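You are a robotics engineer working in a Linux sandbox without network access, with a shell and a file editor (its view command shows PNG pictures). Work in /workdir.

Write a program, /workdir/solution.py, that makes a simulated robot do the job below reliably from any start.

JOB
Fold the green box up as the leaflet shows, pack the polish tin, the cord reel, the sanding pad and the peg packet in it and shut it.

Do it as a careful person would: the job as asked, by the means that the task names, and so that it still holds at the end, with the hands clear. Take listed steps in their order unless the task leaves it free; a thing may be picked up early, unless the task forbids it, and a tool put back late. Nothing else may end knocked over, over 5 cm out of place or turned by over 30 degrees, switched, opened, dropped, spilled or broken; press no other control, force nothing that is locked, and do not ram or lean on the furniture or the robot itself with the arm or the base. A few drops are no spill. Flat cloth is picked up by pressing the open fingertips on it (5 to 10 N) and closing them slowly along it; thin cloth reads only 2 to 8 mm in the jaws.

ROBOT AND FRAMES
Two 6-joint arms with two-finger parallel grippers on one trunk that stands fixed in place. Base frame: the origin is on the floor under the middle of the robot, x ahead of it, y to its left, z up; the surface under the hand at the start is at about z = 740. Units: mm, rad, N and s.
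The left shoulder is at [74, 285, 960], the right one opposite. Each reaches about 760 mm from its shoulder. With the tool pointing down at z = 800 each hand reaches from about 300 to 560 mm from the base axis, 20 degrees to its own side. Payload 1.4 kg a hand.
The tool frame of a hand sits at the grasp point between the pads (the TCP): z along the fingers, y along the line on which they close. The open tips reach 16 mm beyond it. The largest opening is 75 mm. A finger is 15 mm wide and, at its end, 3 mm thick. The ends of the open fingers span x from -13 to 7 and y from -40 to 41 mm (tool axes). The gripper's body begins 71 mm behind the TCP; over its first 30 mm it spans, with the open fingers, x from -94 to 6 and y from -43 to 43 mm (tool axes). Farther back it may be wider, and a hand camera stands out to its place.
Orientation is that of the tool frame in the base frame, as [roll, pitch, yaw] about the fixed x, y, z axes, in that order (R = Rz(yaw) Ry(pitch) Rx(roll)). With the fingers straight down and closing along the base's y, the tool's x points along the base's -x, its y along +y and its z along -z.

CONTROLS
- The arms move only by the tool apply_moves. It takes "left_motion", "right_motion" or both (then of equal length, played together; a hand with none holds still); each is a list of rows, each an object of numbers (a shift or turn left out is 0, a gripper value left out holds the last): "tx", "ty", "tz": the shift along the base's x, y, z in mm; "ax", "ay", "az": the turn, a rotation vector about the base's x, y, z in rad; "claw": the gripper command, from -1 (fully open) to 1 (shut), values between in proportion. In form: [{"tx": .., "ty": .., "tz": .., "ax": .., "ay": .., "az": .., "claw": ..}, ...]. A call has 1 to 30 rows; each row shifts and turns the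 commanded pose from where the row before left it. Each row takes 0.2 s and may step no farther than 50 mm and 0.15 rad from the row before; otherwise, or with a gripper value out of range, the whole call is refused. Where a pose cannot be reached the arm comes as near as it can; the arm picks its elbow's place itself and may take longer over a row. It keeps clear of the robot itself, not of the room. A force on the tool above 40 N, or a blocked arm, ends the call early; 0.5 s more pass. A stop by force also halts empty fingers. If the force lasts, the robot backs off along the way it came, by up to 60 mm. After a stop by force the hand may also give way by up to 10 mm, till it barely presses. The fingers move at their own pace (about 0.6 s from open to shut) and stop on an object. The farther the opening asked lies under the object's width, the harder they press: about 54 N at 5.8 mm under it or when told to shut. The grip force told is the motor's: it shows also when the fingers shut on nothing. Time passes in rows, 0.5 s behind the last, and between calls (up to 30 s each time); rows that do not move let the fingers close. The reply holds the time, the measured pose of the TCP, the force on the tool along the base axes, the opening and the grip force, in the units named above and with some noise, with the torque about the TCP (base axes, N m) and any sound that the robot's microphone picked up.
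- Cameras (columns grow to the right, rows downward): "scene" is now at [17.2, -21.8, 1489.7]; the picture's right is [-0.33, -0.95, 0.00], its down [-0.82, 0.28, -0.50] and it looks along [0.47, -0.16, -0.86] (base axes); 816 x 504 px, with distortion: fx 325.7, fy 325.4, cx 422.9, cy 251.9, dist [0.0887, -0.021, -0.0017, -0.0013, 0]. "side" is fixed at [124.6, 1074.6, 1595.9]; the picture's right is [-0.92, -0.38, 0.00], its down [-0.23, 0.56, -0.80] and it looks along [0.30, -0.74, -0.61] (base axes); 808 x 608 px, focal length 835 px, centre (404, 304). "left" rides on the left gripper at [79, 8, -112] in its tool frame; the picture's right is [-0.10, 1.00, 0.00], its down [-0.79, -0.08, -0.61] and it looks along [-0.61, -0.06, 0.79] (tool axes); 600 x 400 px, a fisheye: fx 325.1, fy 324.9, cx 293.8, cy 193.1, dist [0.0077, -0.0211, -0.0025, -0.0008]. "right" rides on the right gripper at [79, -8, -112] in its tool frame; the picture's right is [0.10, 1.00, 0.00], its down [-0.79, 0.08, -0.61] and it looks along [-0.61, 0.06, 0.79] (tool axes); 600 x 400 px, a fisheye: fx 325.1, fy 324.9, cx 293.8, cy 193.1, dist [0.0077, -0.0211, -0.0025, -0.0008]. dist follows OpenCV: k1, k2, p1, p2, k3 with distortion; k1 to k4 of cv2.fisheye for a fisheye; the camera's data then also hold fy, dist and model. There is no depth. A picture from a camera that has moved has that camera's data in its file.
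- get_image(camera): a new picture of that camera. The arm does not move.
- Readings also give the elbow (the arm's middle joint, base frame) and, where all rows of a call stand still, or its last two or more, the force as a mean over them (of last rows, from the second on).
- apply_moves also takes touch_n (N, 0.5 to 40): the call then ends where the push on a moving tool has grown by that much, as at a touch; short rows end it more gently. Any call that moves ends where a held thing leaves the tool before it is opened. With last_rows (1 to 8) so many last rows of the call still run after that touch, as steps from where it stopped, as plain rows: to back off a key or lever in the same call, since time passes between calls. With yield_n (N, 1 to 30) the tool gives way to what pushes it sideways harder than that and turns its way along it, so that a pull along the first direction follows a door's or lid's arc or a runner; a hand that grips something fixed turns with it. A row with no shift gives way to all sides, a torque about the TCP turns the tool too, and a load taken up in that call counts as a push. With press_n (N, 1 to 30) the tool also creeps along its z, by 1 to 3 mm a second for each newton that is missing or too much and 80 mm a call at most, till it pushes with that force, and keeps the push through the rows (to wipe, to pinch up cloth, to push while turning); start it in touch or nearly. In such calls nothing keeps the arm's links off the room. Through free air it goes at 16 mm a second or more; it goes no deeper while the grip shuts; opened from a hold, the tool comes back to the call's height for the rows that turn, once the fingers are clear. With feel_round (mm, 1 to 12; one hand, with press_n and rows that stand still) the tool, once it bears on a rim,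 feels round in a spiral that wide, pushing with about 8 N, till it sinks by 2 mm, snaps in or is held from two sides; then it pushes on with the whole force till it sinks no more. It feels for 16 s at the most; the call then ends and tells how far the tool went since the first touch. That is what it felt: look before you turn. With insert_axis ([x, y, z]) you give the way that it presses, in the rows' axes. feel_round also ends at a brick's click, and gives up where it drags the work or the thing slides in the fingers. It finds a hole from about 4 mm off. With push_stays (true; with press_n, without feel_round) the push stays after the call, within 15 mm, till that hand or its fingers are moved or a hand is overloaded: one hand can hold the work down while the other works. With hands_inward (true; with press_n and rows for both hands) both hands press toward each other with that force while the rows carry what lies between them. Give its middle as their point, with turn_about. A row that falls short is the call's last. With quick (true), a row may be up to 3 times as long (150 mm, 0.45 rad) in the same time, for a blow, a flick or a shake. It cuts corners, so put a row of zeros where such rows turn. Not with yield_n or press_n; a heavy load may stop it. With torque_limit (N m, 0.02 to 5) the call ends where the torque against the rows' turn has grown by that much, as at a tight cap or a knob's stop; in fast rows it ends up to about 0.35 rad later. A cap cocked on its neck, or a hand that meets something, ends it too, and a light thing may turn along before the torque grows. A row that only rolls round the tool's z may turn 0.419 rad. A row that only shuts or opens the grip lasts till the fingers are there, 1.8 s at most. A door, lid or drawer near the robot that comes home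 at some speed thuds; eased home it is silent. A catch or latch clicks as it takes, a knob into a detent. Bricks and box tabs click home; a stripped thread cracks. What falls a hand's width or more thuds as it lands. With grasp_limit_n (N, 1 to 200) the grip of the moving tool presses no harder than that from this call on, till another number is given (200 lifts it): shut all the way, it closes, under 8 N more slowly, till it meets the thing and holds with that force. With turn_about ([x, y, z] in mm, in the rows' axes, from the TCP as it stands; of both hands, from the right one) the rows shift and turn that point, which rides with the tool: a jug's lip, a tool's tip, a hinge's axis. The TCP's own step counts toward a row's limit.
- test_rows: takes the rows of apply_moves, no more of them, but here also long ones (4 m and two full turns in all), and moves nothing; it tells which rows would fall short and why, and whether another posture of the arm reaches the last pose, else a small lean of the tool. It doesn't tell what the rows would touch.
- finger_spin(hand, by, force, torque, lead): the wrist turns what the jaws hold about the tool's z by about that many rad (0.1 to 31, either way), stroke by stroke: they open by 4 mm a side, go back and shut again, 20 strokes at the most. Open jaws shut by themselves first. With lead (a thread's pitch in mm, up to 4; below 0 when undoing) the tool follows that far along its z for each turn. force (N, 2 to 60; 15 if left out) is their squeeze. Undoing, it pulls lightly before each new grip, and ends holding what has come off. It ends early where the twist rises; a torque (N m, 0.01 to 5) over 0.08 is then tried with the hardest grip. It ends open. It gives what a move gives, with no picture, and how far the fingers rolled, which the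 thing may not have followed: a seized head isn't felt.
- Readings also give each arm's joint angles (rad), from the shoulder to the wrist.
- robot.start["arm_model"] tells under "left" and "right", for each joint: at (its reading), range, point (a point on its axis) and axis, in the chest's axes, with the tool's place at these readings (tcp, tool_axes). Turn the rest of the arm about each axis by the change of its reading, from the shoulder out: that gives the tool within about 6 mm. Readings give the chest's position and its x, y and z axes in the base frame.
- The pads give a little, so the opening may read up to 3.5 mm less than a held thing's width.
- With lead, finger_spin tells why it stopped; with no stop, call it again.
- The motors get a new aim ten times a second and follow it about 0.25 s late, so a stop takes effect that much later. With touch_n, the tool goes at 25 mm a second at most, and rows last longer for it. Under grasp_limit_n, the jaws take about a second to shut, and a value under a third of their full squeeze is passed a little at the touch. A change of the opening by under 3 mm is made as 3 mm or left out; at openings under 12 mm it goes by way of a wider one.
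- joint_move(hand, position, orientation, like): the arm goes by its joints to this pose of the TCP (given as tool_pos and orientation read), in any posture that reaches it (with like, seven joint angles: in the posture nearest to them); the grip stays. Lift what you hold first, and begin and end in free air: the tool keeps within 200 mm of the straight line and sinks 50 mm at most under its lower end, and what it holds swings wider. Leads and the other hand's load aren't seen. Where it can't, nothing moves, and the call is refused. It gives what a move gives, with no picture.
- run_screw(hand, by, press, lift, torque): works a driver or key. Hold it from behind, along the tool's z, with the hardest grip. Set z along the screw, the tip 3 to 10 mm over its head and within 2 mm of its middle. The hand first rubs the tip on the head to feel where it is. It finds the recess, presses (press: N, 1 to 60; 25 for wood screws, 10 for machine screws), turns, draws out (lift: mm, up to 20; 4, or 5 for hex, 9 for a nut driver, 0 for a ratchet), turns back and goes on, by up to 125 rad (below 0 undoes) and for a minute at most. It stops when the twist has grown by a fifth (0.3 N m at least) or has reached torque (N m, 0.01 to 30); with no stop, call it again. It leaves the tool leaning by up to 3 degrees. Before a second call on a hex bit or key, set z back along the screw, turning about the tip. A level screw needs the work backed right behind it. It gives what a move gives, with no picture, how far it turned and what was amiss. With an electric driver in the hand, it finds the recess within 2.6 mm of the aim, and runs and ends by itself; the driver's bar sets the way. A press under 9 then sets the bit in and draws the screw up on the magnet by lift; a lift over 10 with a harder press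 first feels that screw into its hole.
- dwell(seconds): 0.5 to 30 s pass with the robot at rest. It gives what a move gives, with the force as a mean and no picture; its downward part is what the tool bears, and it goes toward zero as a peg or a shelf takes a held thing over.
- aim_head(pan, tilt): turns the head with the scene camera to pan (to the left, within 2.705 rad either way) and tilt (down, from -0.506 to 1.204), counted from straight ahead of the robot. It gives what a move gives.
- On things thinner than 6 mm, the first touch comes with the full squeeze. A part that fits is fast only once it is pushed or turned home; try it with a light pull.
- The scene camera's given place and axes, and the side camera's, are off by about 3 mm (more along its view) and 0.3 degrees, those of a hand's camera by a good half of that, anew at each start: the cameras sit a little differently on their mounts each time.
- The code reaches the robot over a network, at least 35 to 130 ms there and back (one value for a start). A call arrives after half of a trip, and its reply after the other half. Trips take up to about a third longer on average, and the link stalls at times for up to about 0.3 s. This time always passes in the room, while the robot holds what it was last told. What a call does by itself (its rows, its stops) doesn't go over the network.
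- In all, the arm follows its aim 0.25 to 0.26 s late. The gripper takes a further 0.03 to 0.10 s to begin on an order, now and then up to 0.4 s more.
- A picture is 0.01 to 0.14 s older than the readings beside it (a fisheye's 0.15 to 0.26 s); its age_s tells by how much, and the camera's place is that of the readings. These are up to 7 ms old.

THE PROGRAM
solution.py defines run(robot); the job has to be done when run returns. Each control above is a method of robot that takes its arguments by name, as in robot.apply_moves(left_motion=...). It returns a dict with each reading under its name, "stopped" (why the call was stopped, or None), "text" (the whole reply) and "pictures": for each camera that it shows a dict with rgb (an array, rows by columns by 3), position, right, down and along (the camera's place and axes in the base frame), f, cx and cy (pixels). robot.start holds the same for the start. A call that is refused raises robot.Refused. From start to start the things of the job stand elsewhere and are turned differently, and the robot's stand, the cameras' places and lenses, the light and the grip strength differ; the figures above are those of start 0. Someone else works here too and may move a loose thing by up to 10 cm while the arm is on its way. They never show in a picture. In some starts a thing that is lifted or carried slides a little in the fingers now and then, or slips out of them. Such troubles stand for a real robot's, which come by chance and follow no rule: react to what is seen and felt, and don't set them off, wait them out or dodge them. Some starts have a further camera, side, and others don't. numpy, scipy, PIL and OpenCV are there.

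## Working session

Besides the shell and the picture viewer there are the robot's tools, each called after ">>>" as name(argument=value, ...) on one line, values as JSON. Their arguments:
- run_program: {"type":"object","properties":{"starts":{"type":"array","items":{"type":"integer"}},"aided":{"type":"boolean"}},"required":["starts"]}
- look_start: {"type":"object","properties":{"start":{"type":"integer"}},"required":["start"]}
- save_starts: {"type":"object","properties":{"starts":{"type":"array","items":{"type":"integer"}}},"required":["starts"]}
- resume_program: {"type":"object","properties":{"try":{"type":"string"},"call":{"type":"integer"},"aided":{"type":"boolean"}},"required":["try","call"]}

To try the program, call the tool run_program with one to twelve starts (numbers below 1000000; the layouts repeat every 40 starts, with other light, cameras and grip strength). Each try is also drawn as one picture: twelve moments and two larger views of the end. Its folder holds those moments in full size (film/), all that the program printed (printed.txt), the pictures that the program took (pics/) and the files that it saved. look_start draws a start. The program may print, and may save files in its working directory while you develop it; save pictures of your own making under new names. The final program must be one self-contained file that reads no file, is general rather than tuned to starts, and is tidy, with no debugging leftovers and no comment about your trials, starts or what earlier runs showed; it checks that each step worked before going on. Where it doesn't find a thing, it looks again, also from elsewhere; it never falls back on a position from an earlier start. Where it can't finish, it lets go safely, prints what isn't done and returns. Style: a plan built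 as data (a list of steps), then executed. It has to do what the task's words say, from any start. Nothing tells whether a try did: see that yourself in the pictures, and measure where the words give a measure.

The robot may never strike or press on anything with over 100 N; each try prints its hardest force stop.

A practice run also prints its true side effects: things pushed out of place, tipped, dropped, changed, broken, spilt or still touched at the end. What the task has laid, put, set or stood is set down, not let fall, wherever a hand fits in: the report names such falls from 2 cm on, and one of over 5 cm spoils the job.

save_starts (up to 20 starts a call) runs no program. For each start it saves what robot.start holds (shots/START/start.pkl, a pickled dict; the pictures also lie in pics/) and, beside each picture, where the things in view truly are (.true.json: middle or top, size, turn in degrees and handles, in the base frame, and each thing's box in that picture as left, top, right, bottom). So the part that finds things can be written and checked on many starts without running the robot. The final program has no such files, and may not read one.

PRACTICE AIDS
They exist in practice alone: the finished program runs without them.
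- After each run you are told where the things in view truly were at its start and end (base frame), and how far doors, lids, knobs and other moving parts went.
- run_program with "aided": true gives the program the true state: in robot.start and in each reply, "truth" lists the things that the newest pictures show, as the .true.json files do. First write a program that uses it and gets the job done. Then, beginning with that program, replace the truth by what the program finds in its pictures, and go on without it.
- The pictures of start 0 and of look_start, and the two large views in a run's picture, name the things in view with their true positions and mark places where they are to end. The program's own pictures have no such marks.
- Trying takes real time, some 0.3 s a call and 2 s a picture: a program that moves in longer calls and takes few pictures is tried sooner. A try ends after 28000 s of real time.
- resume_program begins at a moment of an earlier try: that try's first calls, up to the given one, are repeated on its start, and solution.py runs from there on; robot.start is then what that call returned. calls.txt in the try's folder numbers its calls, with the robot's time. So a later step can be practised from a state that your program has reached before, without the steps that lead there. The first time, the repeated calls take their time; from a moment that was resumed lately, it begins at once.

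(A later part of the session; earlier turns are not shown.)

```bash
cd /workdir && wc src/*.py && cat src/p5.py
```

```text
  137  1030  8502 src/dev.py
  286  1471 10463 src/p1.py
  336  2363 17525 src/p2.py
  272  1534 13411 src/p3.py
  349  2261 17411 src/p4.py
  525  3223 25037 src/p5.py
   73   326  2783 src/p9.py
 1978 12208 95132 total


# ---------------------------------------------------------------- ways of folding

class Crease:
    """Keys in the plane square to a crease: x runs from the crease over the panel that stays, and z up."""

    def __init__(self, box, u, v, yaw, spin, pitch=0):
        self.frame, self.spin, self.pitch = box.frame @ flat(u, v, yaw), wrap(spin - yaw), pitch
        self.plane = self.frame[:3, :3] @ np.diag([1., 0, 1]) @ self.frame[:3, :3].T

    def key(self, point, tilt, opening, finger=1, push=(0, 0), pitch=0, toe=0, **more):
        """A key for the fingertip that is the farther along x (finger 1) or the other (-1); tilt points the hand along x."""
        R = lean(0, tilt, self.spin + toe * np.sign(self.spin)) @ ry(-self.pitch - pitch)
        more.setdefault('tip', (-3, finger * np.sign(R[0, 1]) * opening / 2, 16))
        return Key(self.frame, (point[0], 0, point[1]), R, opening, (push[0], 0, push[1]), **more)

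    def peg(self, outer, inner, **more):
        """A key that puts the two fingertips at two points."""
        dx, dz = np.subtract(inner, outer)
        return self.key(outer, np.degrees(np.arctan2(dz, dx)), np.hypot(dx, dz), -1, **more)

    def suit(self, rig, hand, inset):
        """Lean the hand along the crease as little as lets it raise a flap there; gives the keys that ask most of the arm."""
        def hardest(pitch):
            self.pitch = pitch
            return [self.key((x, z), -roll, opening, push=(0, -press)) for x, z, roll, opening, press in
                    ((inset, 100, 0, 75, 0), (inset, 3, 24, 75, 20), (inset, 3, 0, 75, 22), (0, 4, 30, 3, 8))]

        return hardest(max((5, 10, 16, 22, 28), key=lambda pitch: rig.ease(hand, *hardest(pitch)) - 0.3 * pitch))

    def centre_on(self, rig, hand):
        """Shift the plane's origin to the card that the hand has pinched."""
        x, y, _ = at(inv(self.frame) @ rig.tool(hand), TIP)
        self.frame = self.frame @ flat(x, y)


def stand_by(rig, *hands):
    """Take hands to the ends of the box, from where their cameras see it."""
    for hand in hands:
        rig.lift(hand)
        spin = 0.85 * INWARD[hand]
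        key = Key(BENCH, (rig.box['x'] - 40, rig.box['y'] + (390 if hand == LEFT else -310), 130), lean(spin, 10, spin), 75)
        if norm(key.p - rig.last[hand].p) > 15:
            rig.go(hand, key, key.but(rows=2), step=40)


def inspect(rig, *scans):
    stand_by(rig, *HANDS)
    rig.track(*HANDS, scans=scans)


def hold_down(rig, hand, v):
    """Pin the box to the bench with the fingertips."""
    key = Key(rig.box.frame, (0, v, 3), facing(hand, 35), 20, tip=HEEL)
    rig.hover(hand, key, 85)
    rig.go(hand, key.over(10), key.but(rows=2), key.but(push=vec(0, 0, -15), rows=3))


def hold_side(rig, hand, su, angle, v):
    """Pinch a standing side, hold it at an angle and press it on the bench; gives the keys that let it go."""
    grip, frame = Grip(hand, su, v), rig.box.frame
    grip.take(rig)
    rig.go(hand, grip.key(frame, push=15, rows=3), grip.key(frame, 3, angle, 15, rows=4))
    return [grip.key(frame, push=15, rows=2), grip.key(frame, rows=3), grip.key(frame, 40, rows=4), grip.key(frame, 40).back(120)]


PRESS, SQUEEZE = 17, 13


def pinch_up(rig, hand, crease, length, inset, tops=(20, 25)):
    """Raise a flat flap: one fingertip pins the card inside the crease, the other works the flap up from its edge.

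    First the hand rolls up with the edge caught on the finger's low corner, which gives the flap a set;
    then it rocks while the fingers shut.
    """
    def key(roll, opening, press=PRESS, side=0, x=inset, toe=7, **more):
        return crease.key((x, 3), -roll, opening, push=(side, -press), toe=toe, **more)

    def land(roll, toe):
        low = key(roll, wide, 0, toe=toe, rows=2)
        rig.go(hand, low.over(40), low.over(8), low, key(roll, wide, toe=toe, rows=4), retries=0)

    def prise(top):
        land(dip, 7)
        rolls = [key(roll, wide - 10 - 0.15 * roll, PRESS - roll / 9, rows=2, grip=True) for roll in (*np.linspace(0.5, top, 4)[1:], top)]
        rig.go(hand, key(dip, wide - 3, side=3, rows=3, grip=True), key(0.5, wide - 9, side=3, rows=9, grip=True), *rolls,
               rolls[-1].but(grip=False, opening=wide, rows=1), key(top, wide, 6, rows=2), grasp_limit_n=SQUEEZE, retries=0)

    def rock_shut():
        land(-2, 0)
        rig.go(hand, key(-2, wide - 9, side=3, toe=0, rows=5, grip=True), grasp_limit_n=SQUEEZE, retries=0)
        for turn in range(1, 10):
            span = rig.opening(hand)
            if span > 0.6 * length and rig.miss(hand, key(-2, span, toe=0)) @ crease.frame[:3, 0] < inset + 3:
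                rig.go(hand, key(-2, span - 4, side=2, toe=0, pitch=13 * (-1) ** turn, rows=4, grip=True), retries=0)
        if 1.2 < rig.opening(hand) < 0.7 * length:
            rig.go(hand, key(0, 3, 14, x=0, toe=0, rows=6, grip=True), key(0, 3, 10, x=0, toe=0, rows=3, grip=True), grasp_limit_n=22, retries=0)

    wide, dip = min(75, length + inset + 8), (-3.4, -4.1, -2.8)[rig.retry % 3]
    crease.suit(rig, hand, inset)
    rig.hover(hand, key(dip, wide), 75)
    for top in (*tops, 0, 0, tops[-1], 0):
        with suppress(Stopped):
            prise(top) if top else rock_shut()
        span = rig.opening(hand)
        if 1.2 < span < 8:
            return crease.centre_on(rig, hand)
        loose = rig.last[hand].but(grip=False, opening=min(span + 12, wide), push=vec(0, 0, -5), rows=3)
        rig.go(hand, loose, loose.over(25, rows=2), key(dip, wide).over(40, rows=3), grasp_limit_n=200)
        if span <= 1.2:
            break
    raise Trouble('the flap has not come up')


def break_crease(rig, hand, crease, roll):
    """Bend a pinched flap beyond upright, so that it keeps standing."""
    rig.go(hand, crease.key((0, 3), 0, 14, push=(0, -8), rows=4), crease.key((0, 3), 0, 2.8, push=(0, -8), rows=4, grip=True), grasp_limit_n=200)
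    rig.go(hand, crease.key((0, 4), -roll, 2.8, push=(0, -8), rows=6, grip=True))
    rig.wait(3)
    rig.go(hand, crease.key((0, 4), 0, 2.8, push=(0, -5), rows=4, grip=True))


def raise_flap(rig, name, place, length, inset):
    """Make a flap stand up on its own; place gives its crease, as for Crease."""
    def is_up():
        crease = Crease(rig.box, *place)
        rig.go(LEFT, crease.suit(rig, LEFT, inset)[0].but(rows=3), step=40)
        rig.track(LEFT, scans=[{name: (0, 100)}])
        return rig.box[name] > 35

    rig.park(RIGHT)
    if not is_up():
        crease = Crease(rig.box, *place)
        pinch_up(rig, LEFT, crease, length, inset)
        break_crease(rig, LEFT, crease, 30)
        rig.go(LEFT, crease.key((0, 3), 0, 40, push=(0, -3), rows=4), crease.key((0, 75), 0, 40))
        rig.expect({name: 65})
        if not is_up():
            raise Trouble(f'the {name} is not up')


def sweep(rig, hand, crease, tilt, radius, rest, top, presses=(), brace=0):
    """Push a standing flap far over with the shut fingers, since it springs back by over a third."""
    def key(angle, force=0, off=4.5, **more):
        normal = vec(sin(angle), cos(angle))
        point = vec(-radius * cos(angle), HALF + radius * sin(angle)) - off * normal
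        return crease.key((point[0], max(point[1], 7)), brace * ramp(angle, 70, 130), 0, push=force * normal, pitch=tilt, **more)

    def spring(angle):
        return max(0, 220 * np.radians(angle - max(60, 0.58 * angle)) / radius)

    def reached():
        x, _, z = at(inv(crease.frame) @ rig.tool(hand), TIP)
        return np.degrees(np.arctan2(z - HALF, -x) + 4.5 / np.hypot(x, z))

    rest = min(rest, 66)
    start = crease.key((-(radius + 10) * cos(rest) - 18, (radius + 10) * sin(rest) - 9), 0, 0, pitch=tilt)
    rig.hover(hand, start, 95)
    rig.go(hand, start)
    angle, bias = 90, rig.servo(hand, [key(90, 3)], mask=crease.plane, gain=1, step=8)
    for _ in range(7):
        *angles, angle = np.linspace(angle, min(reached() + 24, top), 5)[1:]
        bias = rig.servo(hand, [key(a, spring(a)) for a in (*angles, angle)], bias, passes=1, mask=crease.plane, gain=1, step=8)
        if reached() > top - 9:
            break
    for angle, force in presses:
        pressing = key(angle, force, rows=4).but(bias * (1, 1, 0))
        with suppress(Stopped):
            rig.go(hand, pressing, pressing, step=8, retries=0)
    rig.wait(3)
    rig.go(hand, *[key(a, 0.4 * spring(a)) for a in np.linspace(angle - 8, 58, 6)], key(58).over(95), step=12)


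def swing_ear(rig, hand, name, su, sv, top):
    """Push an ear of a held side in, far enough that it springs back to square."""
    def key(angle, off=7, force=0):
        T = rig.box.but({SIDE[su]: 86, name: angle}).panels()[name]
        point = at(inv(rig.box.frame) @ T, (su * 103.5, sv * 123.3, -off))
        return Key(rig.box.frame, point, facing(hand, 35), 0).but(push=T[:3, 2] * (force, force, 0))

    reached, bias = max(-80, min(rig.box[name] - 36, 60)), 0
    rig.hover(hand, key(reached), 100)
    rig.go(hand, key(reached))
    for angle in (a for a in (40, 100, top - 20, top) if a > reached):
        keys = [key(a, force=1.5) for a in np.linspace(reached, angle, 6)[1:]]
        bias, reached = rig.servo(hand, keys, bias, passes=1 + (angle == top), step=10), angle
    rig.wait(4)
    rig.go(hand, key(120), key(95, 9), key(75, 12), key(75, 12).over(100), step=15)


# ---------------------------------------------------------------- the leaflet's steps

def side_crease(su, v, spin):
    return su * 86.5, v, 90 + 90 * su, spin


def side_to_raise(rig, pitch):
    """The flat side that the left hand can best raise where the blank lies now, leaning no more than given, and its crease."""
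    choices = []
    for su, v, spin in product([su for su in SIDE if su not in standing(rig)], (40, 0, -40), (-90, 90)):
        crease, (x, y, _) = Crease(rig.box, *side_crease(su, v, spin)), at(rig.box.frame, (su * 148, v, 0))
        keys = crease.suit(rig, LEFT, 20)
        ease = rig.ease(LEFT, *keys)
        if ease > 3 and crease.pitch <= pitch and x > rig.bench.edge(y) and all(rig.fits(LEFT, key, 0) for key in keys):
            choices.append((0.3 * crease.pitch - ease + 4 * su + 0.02 * v * np.sign(spin), su, side_crease(su, v, spin), keys))
    choices.sort(key=lambda choice: choice[0])
    return next(((su, place) for _, su, place, keys in choices if rig.allowed(LEFT, *keys, margin=8)), (None, None))


def raise_sides(rig, count):
    """Raise so many of the sides: the first where the blank lies, so that the box can be towed by it."""
    for y, pitch in ((0, 22), (70, 22), (130, 28), (180, 28), (180, 28))[min(rig.retry, 2):]:
        if len(standing(rig)) < count:
            if standing(rig):
                place_box(rig, 134 * (FAR in standing(rig)), WORK_Y + y)
            rig.park(RIGHT)
            su, place = side_to_raise(rig, pitch)
            if place:
                raise_flap(rig, SIDE[su], place, 48, 20)
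            elif not standing(rig):
                nudge_blank(rig)
    if len(standing(rig)) < count:
        raise Trouble('a side is out of reach')


def set_side(rig, su):
    name, ears = SIDE[su], (FRONT_EAR[su], BACK_EAR[su])
    for harder in (0, 3):
        place_box(rig)
        hold_down(rig, LEFT, 58)
        rig.track(RIGHT)
        sweep(rig, RIGHT, Crease(rig.box, *side_crease(su, -28, INWARD[RIGHT])), 30, 36, rig.box[name], 132,
              ((142, 10), (150, 16), (155, 22 + harder)), 18 * (su == FAR))
        rig.expect({name: 94, **dict.fromkeys(ears, -42)})
        inspect(rig, {name: (60, 105)}, *[{ear: (-60, 10)} for ear in ears])
        if rig.box[name] > 86:
            return
    raise Trouble(f'the {name} does not stay upright')


def fold_ear(rig, su, sv):
    name, top, least = (BACK_EAR[su], 165, 88) if sv > 0 else (FRONT_EAR[su], 154, 76)
    hand, holder = (LEFT, RIGHT) if sv > 0 else (RIGHT, LEFT)
    for further in (0, 6):
        place_box(rig)
        release = hold_side(rig, holder, su, 85, -55 if sv > 0 else 35)
        rig.track(hand)
        swing_ear(rig, hand, name, su, sv, top + further)
        stand_by(rig, hand)
        rig.go(holder, *release)
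        rig.expect({SIDE[su]: 90, name: least + 8})
        inspect(rig, {name: (-60, 115)})
        if rig.box[name] > least:
            return
    raise Trouble(f'the {name} does not stay in')


def raise_front(rig):
    """Crease the inner wall, and draw the front wall up by it."""
    def key(angle, roll, force=0):
        x, z = 48.1 * vec(-cos(angle), sin(angle)) + 6.8 * vec(-cos(angle + 10), sin(angle + 10))
        return front.key((x + HALF, z + 3.4), -roll, 2.8, push=(force * sin(angle), force * cos(angle)), rows=3, grip=True)

    if rig.box['front wall'] < 18:
        place_box(rig)
        inner = Crease(rig.box, 0, -141.4, 90, 0)
        pinch_up(rig, RIGHT, inner, 47, 21, (29, 29))
        break_crease(rig, RIGHT, inner, 35)
        rig.expect({'inner wall': 84, 'wall top': 6})
        rig.track(LEFT)
        release = hold_side(rig, LEFT, NEAR, 90, 35)
        rig.track()
        front = Crease(rig.box, 0, -86.5, 90, 0)
        rig.go(RIGHT, key(20, 0, 3), key(40, 5, 3), key(60, 12, 3), key(75, 18, 3))
        rig.wait(2)
        rig.go(RIGHT, key(60, 12), key(40, 8), front.key((-26, 39), -8, 30, rows=3), front.key((-16, 105), -8, 30))
        stand_by(rig, RIGHT)
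        rig.go(LEFT, *release)
        rig.expect({'front wall': 36, 'inner wall': 56})
        inspect(rig, {'front wall': (0, 70)}, {'inner wall': (0, 90)})
    if rig.box['front wall'] < 18 or rig.box['inner wall'] < 30:
        raise Trouble('the front wall is not up')


def roll_front(rig):
    """Stand the front wall against the ears and roll the inner wall over them, with the fingers as a peg."""
    place_box(rig)
    release = hold_side(rig, LEFT, NEAR, 90, 35)
    rig.track(RIGHT)
    front = Crease(rig.box, 5, -86.5, 90, 0)
    across = np.eye(3) - np.outer(front.frame[:3, 0], front.frame[:3, 0])
    rig.hover(RIGHT, front.key((-95, 20), 55, 46, -1), 100)
    rig.go(RIGHT, front.key((-85, 20), 55, 46, -1), front.key((-45, 24), 55, 46, -1))
    bias = rig.servo(RIGHT, [front.key((-1, 30), 55, 46, -1, (5, 0))], mask=across, step=8)
    for height, inner, push, pitch in ((30, (30, 56), (5, -3), 5), (28, (32, 42), (4, -4), 12),
                                       (24, (28, 30), (3, -4), 20), (22, (19, 22), (2, -4), 28)):
        bias = rig.servo(RIGHT, [front.peg((-1, height), inner, push=push, pitch=pitch)], bias, mask=across, limit=10, step=8)
    rig.go(RIGHT, front.key((-1, 20), 0, 9, -1, (0, -8), 28, rows=5, grip=True), grasp_limit_n=20)
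    front.centre_on(rig, RIGHT)
    if rig.opening(RIGHT) > 14:
        rig.go(RIGHT, *[front.key((0, 20), 0, 10, pitch=pitch, tip=TIP, rows=4, grip=True) for pitch in (28, 28, 18, 28, 18, 28)], grasp_limit_n=200)
    rig.go(RIGHT, front.key((0, 20), 0, 10, push=(0, -4), pitch=28, tip=TIP, rows=3, grip=True))
    rig.go(LEFT, *release)
    rig.expect({'front wall': 91, 'wall top': 57, 'inner wall': 122, FRONT_EAR[NEAR]: 90, FRONT_EAR[FAR]: 90})
    if not 6 < rig.opening(RIGHT) < 24:
        raise Trouble('the inner wall has not rolled over')
    return front


def lock_front(rig):
    """With the fingertips on the floor as a stop for the inner wall, press on the wall's top till the tabs click."""
    def stop(v, z, push=(0, 0, 0), **more):
        return Key(rig.box.frame, (-25, v, z), lean(-90, 46), 9, push, **more)

    def press(x, tilt):
        def key(z, force=0, rows=4):
            return front.key((x, z), tilt, 0, push=(0.1 * force, -force), rows=rows)

        bias = rig.servo(RIGHT, [key(62)], passes=1, mask=LEVEL, gain=1)
        rig.go(RIGHT, key(60, rows=2).but(bias), key(54, 6).but(bias))
        if rig.miss(RIGHT, key(54))[2] < 8:
            rig.go(RIGHT, *[key(z, force).but(bias) for z, force in ((53, 12), (52, 20), (51, 27), (51, 27))])
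        rig.go(RIGHT, key(54, rows=5).but(bias), key(62))

    front, heard = roll_front(rig), len(rig.sounds)
    rig.track()
    rig.go(LEFT, stop(110, 120), stop(40, 90), stop(-52, 25), step=30)
    rig.sync(LEFT)
    rig.go(LEFT, stop(-63, 16), stop(-72, 16, (0, -3, 0), rows=4), stop(-72, 8, (0, -3, -4), rows=3), stop(-72, 8, (0, -3, -15), rows=3))
    front.centre_on(rig, RIGHT)
    rig.go(RIGHT, *[front.key((0, z), 0, 28, pitch=28, tip=TIP, rows=rows) for z, rows in ((20, 4), (70, 1))], grasp_limit_n=200)
    front.spin -= 55
    rig.hover(RIGHT, front.key((2, 72), 4, 0), 72)
    for x, opening in ((2, 14), (3, 18), (1, 22), (2, 26)):
        if len(rig.sounds) < heard + 2:
            rig.go(LEFT, rig.last[LEFT].but(opening=opening))
            press(x, 4)
    rig.go(RIGHT, front.key((-15, 90), 6, 0))
    rig.go(LEFT, stop(-66, 12, rows=4), stop(-40, 40), stop(0, 100))
    if len(rig.sounds) < heard + 2:
        rig.expect({'front wall': 52, 'wall top': 35, 'inner wall': 71})
        raise Trouble('the tabs have not clicked')
    stand_by(rig, LEFT)
    rig.hover(RIGHT, front.key((3, 70), -8, 0), 70)
    press(3, -8)
    rig.expect({'front wall': 90, 'wall top': 90, 'inner wall': 90})
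    inspect(rig, {'front wall': (30, 95)})
    if rig.box['front wall'] < 80:
        raise Trouble('the front wall does not stay upright')


def wing_crease(su, v):
    return su * 82, v, 90 + 90 * su, INWARD[LEFT]


def raise_lid_flap(rig, name, place):
    if rig.box[name] < 35:
        place_box(rig, 123 * (name == WING[NEAR]))
    raise_flap(rig, name, place, 40, 24)


def set_wing(rig, su):
    name = WING[su]
    for top in (168, 174):
        place_box(rig)
        hold_down(rig, RIGHT, 152)
        rig.track(LEFT)
        sweep(rig, LEFT, Crease(rig.box, *wing_crease(su, 250)), 25, 30, rig.box[name], top)
        rig.expect({name: 95})
        inspect(rig, {name: (60, 115)})
        if rig.box[name] > 87:
            return
    raise Trouble(f'the {name} does not stay upright')


# ---------------------------------------------------------------- packing and shutting

PLACES = {'cord reel': (41, -32), 'sanding pad': (33, 40), 'peg packet': (-28, -34), 'polish tin': (-38, 38)}


def misplaced(rig, name):
    """Whether a thing lies so far off its place that it would hinder its neighbours or the lid's wings."""
    x, y, yaw = rig.things[name]
    u, v = at(inv(rig.box.frame), (x, y, TABLE))[:2] - PLACES[name]
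    return abs(u) > 7 or abs(v) > 11 or not is_round(name) and abs(wrap(yaw - rig.box['yaw'], 180)) > 14


def pack(rig, name):
    """Set a thing down in its place in the box; take it anew if it has come to lie there in any other way."""
    carried = 0
    for _ in range(6):
        rig.park(*HANDS)
        rig.track()
        find_things(rig)
        if name not in rig.things:
            raise Trouble(f'the {name} is not found')
        if carried and not misplaced(rig, name):
            return
        grasp = close_in(rig, name, [rig.box.frame @ pose(np.eye(3), (*PLACES[name], 2 * HALF))], (20, 26, 15))
        if carried and not misplaced(rig, name) or in_box(rig, rig.things[name]) and (carried > 1 or not grasp):
            return
        if grasp:
            carry(rig, name, grasp, 72)
            carried += 1
        else:
            set_aside(rig, name, [rig.box.frame])
    raise Trouble(f'the {name} cannot be taken')


def on_lid(wall, lid, length, off=0):
    """A point of the lid in the back crease's plane, for the slopes of the back wall and the lid."""
    return vec(-48 * cos(wall) - length * cos(lid) - off * sin(lid), HALF + 48 * sin(wall) + length * sin(lid) - off * cos(lid))


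def find_lid(rig, *hands):
    """Look how the back wall and the lid stand; gives where the lid ends, in the back crease's plane."""
    stand_by(rig, *hands)
    rig.track(*HANDS, scans=[{'back wall': (0, 90), 'lid': (0, 95)}, {'tuck': (20, 100)}])
    return on_lid(rig.box['back wall'], rig.box['back wall'] + rig.box['lid'], 163)


def raise_lid(rig, end):
    """Draw the lid and the back wall up by the tuck, so that a hand can get behind them."""
    def key(angle, tilt, opening=3, depth=8, dx=0, **more):
        point = (on_lid(angle, angle, 163) if angle else end) + depth * vec(sin(tilt), cos(tilt)) + (dx, 0)
        return back.key(point, -tilt, opening, tip=(3, 0, 16), **more)

    back = Crease(rig.box, 15, 86.5, -90, 0, 38)
    rig.hover(LEFT, key(0, 0, 44, dx=-8), 90 + end[1])
    rig.go(LEFT, key(0, 0, 44, dx=-6), key(0, 0, 14, dx=-2, rows=3), key(0, 0, rows=5, grip=True), grasp_limit_n=200)
    if not 1 < rig.opening(LEFT) < 5:
        raise Trouble('the tuck is not in the fingers')
    angles = [angle for angle in (10, 20, 30, 40, 50, 60, 70, 78) if 211 * sin(angle) > end[1]]
    rig.go(LEFT, *[key(angle, max(0, 0.88 * angle - 30), grip=True) for angle in angles], step=15)
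    rig.wait(2)
    rig.go(LEFT, key(65, 30, grip=True), key(55, 22, grip=True), key(45, 15, grip=True), key(45, 15, 40, rows=4), key(45, 15, 40, 60), step=15)
    rig.go(LEFT, back.key((-250, 230), 0, 60))
    rig.expect({'back wall': 24})


def lid_peg(back, slope):
    """One fingertip keeps the back wall upright while the other bears on the lid."""
    return back.peg((-4, 32), on_lid(90, slope, 55, 1.5), push=(2.5 * sin(slope), 2.5 * cos(slope)), rows=3)


def push_lid_over(rig):
    """From behind, push the back wall upright and the lid over the box, and hold them so."""
    def key(wall, lid, length, tilt, opening, force, **more):
        return back.key(on_lid(wall, lid, length, 3), tilt, opening, push=(force * sin(lid), force * cos(lid)), **more)

    back = Crease(rig.box, 0, 86.5, -90, 0)
    rig.go(LEFT, back.key((-280, 120), 58, 0, pitch=25), back.key((-255, 42), 58, 0, pitch=25), step=30)
    rig.sync(LEFT)
    rig.go(LEFT, back.key((-170, 42), 58, 0))
    slopes = ((38, 40), (45, 50), (61, 65), (68, 75), (78, 85), (85, 95))
    rig.go(LEFT, *[key(wall, lid, 145, 58, 0, 0.5) for wall, lid in slopes], step=15)
    rig.go(LEFT, key(88, 95, 90, 55, 0, 1), key(90, 95, 55, 55, 0, 1.5), key(90, 95, 55, 55, 60, 1.5, rows=5), step=15)
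    rig.go(LEFT, *[key(90, lid, 55, 55, 60, 2.5, rows=3) for lid in (110, 125)], *[lid_peg(back, slope) for slope in (140, 148, 155)], step=8)
    rig.expect({'back wall': 91, 'lid': 65})
    return back


def tuck_in(rig, held):
    """Bring the lid to where its tuck hangs just over the front wall, then press the tuck back and down behind that."""
    def key(x, z, push=(0, 0), opening=30, rows=3):
        return back.key((x, z), -58, opening, push=push, rows=rows)

    slope, back = 155, held
    rig.go(RIGHT, back.key((190, 25), -50, 0), key(225, 70, rows=1))
    for _ in range(7):
        rig.go(RIGHT, key(215, 135, rows=1))
        rig.track(RIGHT, scans=[{'lid': (40, 95)}, {'tuck': (20, 100)}])
        back, excess = Crease(rig.box, 0, 86.5, -90, 0), rig.box['back wall'] + rig.box['lid'] - 155
        if abs(excess) > 4:
            slope -= np.clip(excess, -8, 8)
            rig.go(LEFT, lid_peg(held, slope))
            continue
        edge = on_lid(90, 155 + excess, 163)
        rig.go(RIGHT, key(*edge + (39, 5)))
        rig.sync(RIGHT)
        rig.go(RIGHT, key(*edge + (22, -16)), key(*edge + (16, -24), (-2, -1)), key(157, edge[1] - 34, (-5, -1)), key(159, 70, (-5, -1)), step=8)
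        if rig.miss(RIGHT, rig.last[RIGHT])[2] > -9:
            rig.go(RIGHT, key(160.5, 56, (-5, -1)), key(160, 56, (-3, -3), 23, 4), key(161, 56, (-2, -4), 16, 4), step=8)
            return rig.go(RIGHT, key(175, 64, opening=16), key(190, 100, opening=16))
        rig.go(RIGHT, key(175, 100))
    raise Trouble('the tuck will not go in')


def press_lid(rig):
    """Press the lid's front edge down till it lies flush."""
    def flush(z, force=0):
        return back.key((169.5, z), -3, 22, push=(0, -force), rows=4)

    back = Crease(rig.box, 0, 86.5, -90, 0)
    rig.go(RIGHT, flush(100))
    rig.servo(RIGHT, [flush(78)], mask=LEVEL)
    bias = rig.last[RIGHT].p - flush(78).p
    rig.go(RIGHT, *[flush(z, force).but(bias) for z, force in ((62, 2), (53, 6), (51, 12))], step=8)
    rig.wait(2)
    rig.go(RIGHT, flush(53).but(bias), flush(120))


def shut_lid(rig):
    end = find_lid(rig, *HANDS) if rig.retry else on_lid(0, 0, 163)
    if end[0] > 150:
        press_lid(rig)
    else:
        back = Crease(rig.box, 0, 86.5, -90, 0)
        rig.hover(RIGHT, back.key((200, 25), -50, 0), 80)
        rig.go(RIGHT, back.key((190, 25), -50, 0), back.key((176, 25), -50, 0, rows=3))
        for _ in range(2):
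            if end[1] < 62:
                raise_lid(rig, end)
                end = find_lid(rig, LEFT)
        if end[1] < 62:
            raise Trouble('the lid does not stay up')
        tuck_in(rig, push_lid_over(rig))
        press_lid(rig)
        hold = rig.last[LEFT].but(push=np.zeros(3), rows=1)
        rig.go(LEFT, *[hold.but(back.frame[:3, :3] @ step) for step in ((-20, 0, 20), (-50, 0, 70))])
    rig.expect({'back wall': 88, 'lid': 92, 'tuck': 88})
    inspect(rig, {'back wall': (30, 92)}, {'lid': (30, 100)})
    if rig.box['back wall'] + rig.box['lid'] < 174:
        raise Trouble('the lid is not shut')
```

```bash
cd /workdir && cat src/p9.py && cat src/dev.py && cat mk.sh && cat dev/x8.py
```

```text
# ---------------------------------------------------------------- the plan

PLAN = [
    ('find the blank', survey),
    ('calibrate roughly', calibrate, 6),
    ('clear the way', clear_way),
    ('raise one side', raise_sides, 1),
    ('tow the blank to its place', place_box),
    ('calibrate', calibrate, 10),
    ('raise the other side', raise_sides, 2),
    ('set the far side upright', set_side, FAR),
    ('set the near side upright', set_side, NEAR),
    ('fold the far back ear in', fold_ear, FAR, 1),
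    ('fold the near back ear in', fold_ear, NEAR, 1),
    ('fold the far front ear in', fold_ear, FAR, -1),
    ('fold the near front ear in', fold_ear, NEAR, -1),
    ('raise the front wall', raise_front),
    ('roll the inner wall over and lock it', lock_front),
    ('raise the near wing', raise_lid_flap, WING[NEAR], wing_crease(NEAR, 230)),
    ('raise the far wing', raise_lid_flap, WING[FAR], wing_crease(FAR, 230)),
    ('raise the tuck', raise_lid_flap, 'tuck', (0, 297.5, -90, 0)),
    ('set the far wing upright', set_wing, FAR),
    ('set the near wing upright', set_wing, NEAR),
    *[(f'pack the {name}', pack, name) for name in PLACES],
    ('shut the lid', shut_lid),
    ('take the hands away', lambda rig: rig.park(*HANDS)),
]
TRIES = 5


def let_go(rig):
    """Set down or open whatever the hands hold, gently, and take them away."""
    for hand in HANDS:
        key = rig.here(hand, rig.last[hand])
        with suppress(Trouble):
            if key.grip and rig.opening(hand) > 25:
                rig.go(hand, key.over(8), touch_n=6, retries=0)
                key = rig.here(hand, key)
        with suppress(Trouble):
            key = key.but(grip=False, opening=min(rig.opening(hand) + 14 * key.grip, 75))
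            rig.go(hand, key, key.back(max(0, TABLE + 75 - key.p[2])))
    for hand in HANDS * 2:
        with suppress(Trouble):
            rig.park(hand)


def attempt(rig, step, *arguments):
    """Carry out a step; after a trouble, free the hands, look and try again. Gives the trouble that stays, if any."""
    trouble = None
    for rig.retry in range(TRIES):
        try:
            if trouble:
                let_go(rig)
                if rig.bench:
                    with suppress(Trouble):
                        rig.track()
            return step(rig, *arguments)
        except (Trouble, rig.robot.Refused) as error:
            trouble = error
    return trouble


def run(robot):
    rig = Rig(robot)
    for number, (title, *step) in enumerate(PLAN):
        trouble = attempt(rig, *step)
        if trouble:
            attempt(rig, let_go)
            print(f'Stopped: {trouble}. Not done:', '; '.join(title for title, *_ in PLAN[number:]))
            return
    print('The box is folded, packed and shut.')


# ================================================================ DEV ONLY
import pickle, base64, zlib, time, traceback
np.set_printoptions(precision=1, suppress=True, linewidth=220, formatter={'float': lambda x: f'{x:.1f}', 'int': str})
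D = dict(n=0, truth={}, t0=time.time())
KNOWN = ('time:', 'left_', 'right_', 'chest', 'head pan', 'left joints allow', 'right joints allow', 'taken', 'stops so far')
OLD = {'near': 'left', 'far': 'right'}
def P(*a):
    with open('out.txt', 'a') as f: print(f"[{D['n']}]", *a, file=f)
def tname(n):
    if n == 'tuck': return 'lid flap'
    w = n.split(); return ' '.join([OLD.get(w[0], w[0])] + w[1:]).replace('wing', 'lid wing')
def short(n): return {'front wall': 'FW', 'back wall': 'BW', 'inner wall': 'IW', 'wall top': 'WT'}.get(n) or (''.join(w[0] for w in n.split()) if ' ' in n else n[:3])
def true_box():
    t = D['truth']; b = t.get('green box')
    if not b: return None
    return Box(x=b['centre'][0], y=b['centre'][1], yaw=b['yaw'], **{n: t[tname(n)]['now'] for n in NAMES[1:] if 'now' in t.get(tname(n), {})})
def tstr(rig):
    t = true_box()
    if not t: return ' '.join(f"{short(n)}={rig.box[n]:.0f}" for n in ['x', 'y', 'yaw'] + NAMES if rig.box[n])
    b = rig.box
    return f"at {t['x']:.0f},{t['y']:.0f},{t['yaw']:.0f} err {b['x']-t['x']:.1f},{b['y']-t['y']:.1f},{wrap(b['yaw']-t['yaw']):.1f} " + ' '.join(
        f"{short(n)}={t[n]:.0f}" + (f"({b[n]-t[n]:+.0f})" if abs(b[n] - t[n]) > 4 else '') for n in NAMES[1:] if changed(n, t[n]) or abs(b[n] - t[n]) > 4)
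def changed(n, v, k='shown'):
    s = D.setdefault(k, {})
    if abs(s.get(n, 0) - v) > 2.5: s[n] = v; return True
_call = Rig.call
def call(self, control, **k):
    D['n'] += 1; r = _call(self, control, **k)
    for t in r.get('truth') or []: D['truth'][t['name'].replace('green box ', '')] = t
    for l in r['text'].split('\n'):
        if l and not any(l.startswith(x) for x in KNOWN) and (control != 'test_rows' or DEV.get('tests')): P('  TEXT', l.replace('; the commanded pose is now the measured one', '').replace(', approached as far as the arm can', '')[:150])
    if control == 'apply_moves':
        with open('moves.txt', 'a') as f:
            for h in HANDS:
                if h + '_motion' in k or self.last[h].push.any():
                    key, R = self.last[h], self.box.frame[:3, :3]
                    if h + '_motion' not in k and not DEV.get('holder'): continue
                    tool = R.T @ self.arms[h].tool(backward(h, self.read(h)))[:3, :3] @ key.R.T @ R
                    lag = np.degrees(backward(h, self.command[h]) - backward(h, self.read(h)))
                    print(f"[{D['n']}]", h[0].upper() if h + '_motion' in k else h[0], len(k.get(h + '_motion', ())), 'at', at(inv(self.box.frame), key.p).round().astype(int), 'miss', self.miss(h, key) @ R, 'ang', np.degrees(unrot(tool)), 'push', (key.push @ R).round().astype(int),
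                          'F', (np.array(r[h + '_wrist_force']) @ R).round().astype(int), 'lag', int(np.abs(lag[3:]).max()), round(norm((self.command[h] - self.read(h))[:3, 3])), 'o', self.opening(h), 'STOP' if r['stopped'] else '', file=f)
        if D.get('step') and any(w in D['step'] for w in DEV.get('peek', ())):
            D['n'] += 1; p = _call(self, 'get_image', camera=DEV.get('cam', 'scene'))
            for t in p.get('truth') or []: D['truth'][t['name'].replace('green box ', '')] = t
            t = true_box()
            with open('moves.txt', 'a') as f: f.seek(f.tell() - 1); f.truncate(); print(' |', f"{t['x']:.0f},{t['y']:.0f},{t['yaw']:.0f}", *[f"{short(n)}={t[n]:.0f}" for n in NAMES[1:] if changed(n, t[n], 'peeked')], *[f"{t[n]:.1f}" for n in DEV.get('show', ())], file=f)
    return r
Rig.call = call
_go0 = Rig.go
def go0(self, hand, *keys, **k):
    if DEV.get('split') and any(w in D['step'] for w in DEV.get('peek', ())):
        for key in keys: _go0(self, hand, key, **k)
    else: _go0(self, hand, *keys, **k)
Rig.go = go0
_look = Rig.look
def look(self, name):
    v = _look(self, name)
    if DEV.get('save'):
        pic = dict(v.picture); pic['rgb'] = None
        pickle.dump(dict(picture=pic, T=v.T, balls=np.array([(*at(v.T, c), r) for c, r in v.balls]), box=dict(self.box), true=dict(true_box() or {}), truth={k: D['truth'].get(k) for k in THINGS},
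                         colour=self.colour(name) if name in self.colours else None, step=D.get('step')), open(f"v{D['n']:04d}_{name}.pkl", 'wb'))
    return v
Rig.look = look
_track = Rig.track
def track(self, *a, **k):
    try: r = _track(self, *a, **k)
    except Trouble:
        P('  LOST', tstr(self))
        if not DEV.get('cheat'): raise
        r = None; self.box = true_box()
    P('  track', ''.join(x[0] for x in a), tstr(self), f"sh={D.get('share', 0):.2f}"); t = true_box()
    if DEV.get('cheat') and t:
        if np.hypot(t['x'] - self.box['x'], t['y'] - self.box['y']) > 9: self.box = self.box.but({n: t[n] for n in ('x', 'y', 'yaw')}); P('  CHEAT place')
        self.box = self.box.but({n: t[n] if abs(t[n]) > 3 else 0 for n in NAMES[1:] if abs(t[n] - self.box[n]) > 5})
    return r
_follow = Rig.follow
def follow(*a, **k):
    r = _follow(*a, **k); D['share'] = r[1]; return r
Rig.follow = staticmethod(follow)
Rig.track = track
_spot = Rig.spot
def spot(self, name, camera, *a):
    r = _spot(self, name, camera, *a); t = D['truth'].get(name)
    if r is None: P('  spot', name, camera, 'NONE')
    elif t:
        e = r - (*t['centre'][:2], t['yaw']); e[2] = 0 if is_round(name) else wrap(e[2], 180)
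        if camera != 'scene' or np.abs(e).max() > 6: P('  spot', name, camera, r, 'err', e)
    return r
Rig.spot = spot
def traced(f):
    def g(rig, *a, **k):
        P(' ', f.__name__, *[round(x) if isinstance(x, float) else x for x in a if isinstance(x, (str, int, float))])
        try: return f(rig, *a, **k)
        except Trouble as e: raise
    return g
def state(rig): return {k: v for k, v in vars(rig).items() if k not in ('robot', 'reading')}
class U(pickle.Unpickler):
    def find_class(self, m, n): return globals()[n] if n in ('Arm', 'Box', 'Key', 'Bench') else super().find_class(m, n)
def plain(o):
    if isinstance(o, Box): return ('@Box', dict(o))
    if isinstance(o, (Arm, Key, Bench)): return ('@' + type(o).__name__, plain(vars(o)))
    if isinstance(o, dict): return {k: plain(v) for k, v in o.items()}
    if isinstance(o, list): return [plain(v) for v in o]
    return o
def unplain(o):
    if isinstance(o, tuple) and len(o) == 2 and isinstance(o[0], str) and o[0].startswith('@'):
        if o[0] == '@Box': return Box(o[1])
        x = object.__new__(globals()[o[0][1:]]); vars(x).update(unplain(o[1])); return x
    if isinstance(o, dict): return {k: unplain(v) for k, v in o.items()}
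    if isinstance(o, list): return [unplain(v) for v in o]
    return o
def run(robot):
    if 'STATES' in globals():
        st = min((pickle.loads(zlib.decompress(base64.b64decode(x))) for x in STATES), key=lambda st: abs(st['reading']['time'] - robot.start['time'])); D.update(st['D']); D['t0'] = time.time()
        rig = object.__new__(Rig); vars(rig).update(unplain(st['rig'])); rig.robot = robot; rig.reading = {**st['reading'], **robot.start}; first = st['number']
    else:
        rig = Rig(robot); first = 0
    globals()['TRIES'] = DEV.get('tries', 1)
    for n in DEV.get('trace', ()): globals()[n] = traced(globals()[n])
    for number, (title, step, *a) in enumerate(PLAN):
        if number < first: continue
        open(f's{number:02d}_{D["n"]}.txt', 'wb').write(base64.b64encode(zlib.compress(pickle.dumps(dict(D=D, rig=plain(state(rig)), number=number,
             reading={k: v for k, v in rig.reading.items() if k not in ('pictures', 'truth')})))))
        if number > DEV.get('last', 99) or number >= first + DEV.get('only', 99): break
        P(f"=== {number} {title} t={rig.reading['time']:.0f} real={time.time()-D['t0']:.0f}"); D['step'] = title
        def logged(rig, *a):
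            try: return step(rig, *a)
            except (Trouble, robot.Refused) as e: P('  TROUBLE', str(e)[:70]); raise
        try: trouble = attempt(rig, logged, *a)
        except Exception: P('CRASH', traceback.format_exc()[-900:]); return
        if step is calibrate:
            P('  cal', len(rig.sightings), *[rig.arms[h].error for h in HANDS], rig.head_error)
        if step is survey: P('  edge', rig.bench.line, tstr(rig))
        if trouble: P('FAILED', title, trouble); return
    P('END', f"t={rig.reading['time']:.0f} real={time.time()-D['t0']:.0f}")
#!/bin/bash
# mk.sh "DEV dict" [run-prefix step]...   |  mk.sh final
cd /workdir; cat src/p[1-9].py > solution.py
if [ "$1" != final ]; then echo "DEV = dict($1)" >> solution.py; cat src/dev.py >> solution.py; fi
[ -n "$EXP" ] && cat dev/$EXP.py >> solution.py
shift; [ -n "$1" ] && echo "STATES = []" >> solution.py
while [ -n "$1" ]; do f=$(ls runs/$1/s$(printf %02d $2)_*.txt); echo "STATES.append('$(cat $f)')" >> solution.py; echo $f; shift; shift; done
python3 -m py_compile solution.py

FL = [('near side', [side_crease(NEAR, v, 0)[:3] for v in (0, 40, -40)], 48, 20), ('far side', [side_crease(FAR, v, 0)[:3] for v in (0, 40, -40)], 48, 20),
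      ('far wing', [wing_crease(FAR, 230)[:3]], 40, 24), ('near wing', [wing_crease(NEAR, 230)[:3]], 40, 24), ('inner wall', [(0, -141.4, 90)], 47, 21), ('tuck', [(0, 297.5, -90)], 40, 24)]
_go = Rig.go
def go(self, hand, *keys, **o):
    try: _go(self, hand, *keys, **o)
    except Stopped:
        if D.get('flap'): D['line'].append('STOP')
        raise
    if D.get('flap') and keys[-1].grip: D['line'].append(f"{self.opening(hand):.0f}")
    if D.get('flap') and abs(keys[0].push[2] + 5) < 0.01:
        self.call('get_image', camera=hand); t = true_box(); n = D['flap']
        D['line'].append(f"({t[n]:.0f})|" if n != 'inner wall' else f"({t['wall top']:.0f}+{t[n]:.0f})|")
Rig.go = go
def flaps(rig):
    find_things(rig); done = 0
    for name, places, length, inset in FL:
        ch = []
        for hand, place, spin in product(HANDS, places, (-90, 90, 0)):
            if (spin == 0) != (abs(place[2]) == 90): continue
            c = Crease(rig.box, *place, spin); keys = c.suit(rig, hand, inset); x, y, _ = at(c.frame, (-length - 14, 0, 0))
            ease = rig.ease(hand, *keys)
            if ease > 8 and x > rig.bench.edge(y) and x > 255 and all(rig.fits(hand, k, 0) for k in keys) and all(outline_gap([(x, y)], n, p) > 25 for n, p in rig.things.items()):
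                ch.append((ease - 0.3 * c.pitch + (hand == LEFT), hand, place, spin, keys))
        for _, hand, place, spin, keys in sorted(ch, key=lambda c: -c[0])[:2]:
            if done >= 4: return
            rig.park(*HANDS)
            if not rig.allowed(hand, *keys, margin=8): continue
            rig.go(hand, keys[0].but(rows=3), step=40); rig.track(hand); done += 1
            globals().update(zip(('PRESS', 'SQUEEZE'), ((17, 13), (19, 16))[(done + int(rig.box['yaw'] / 5)) % 2]))
            c = Crease(rig.box, *place, spin); D['flap'], D['line'] = name, []; t0 = rig.reading['time']; b0 = true_box()
            try: pinch_up(rig, hand, c, length, inset, *[(29, 29)] * (name == 'inner wall')); ok = 'OK'
            except Trouble as e: ok = 'BAD ' + str(e)[:20]
            D['flap'] = None; t1 = rig.reading['time']
            rig.go(hand, c.key((0, 3), 0, 40, push=(0, -3), rows=4), c.key((0, 75), 0, 40), grasp_limit_n=200)
            rig.park(hand); rig.call('get_image', camera='scene'); t = true_box(); rig.expect({n: t[n] for n in NAMES[1:] if t[n] > 3})
            P('FLAP', PRESS, short(name), hand[0], c.pitch, ok, f"{t1 - t0:.0f}s", f"moved {norm(t.frame[:3, 3] - b0.frame[:3, 3]):.0f}", *D['line']); rig.track()
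            break
PLAN[2:] = [('flaps', flaps)]
```

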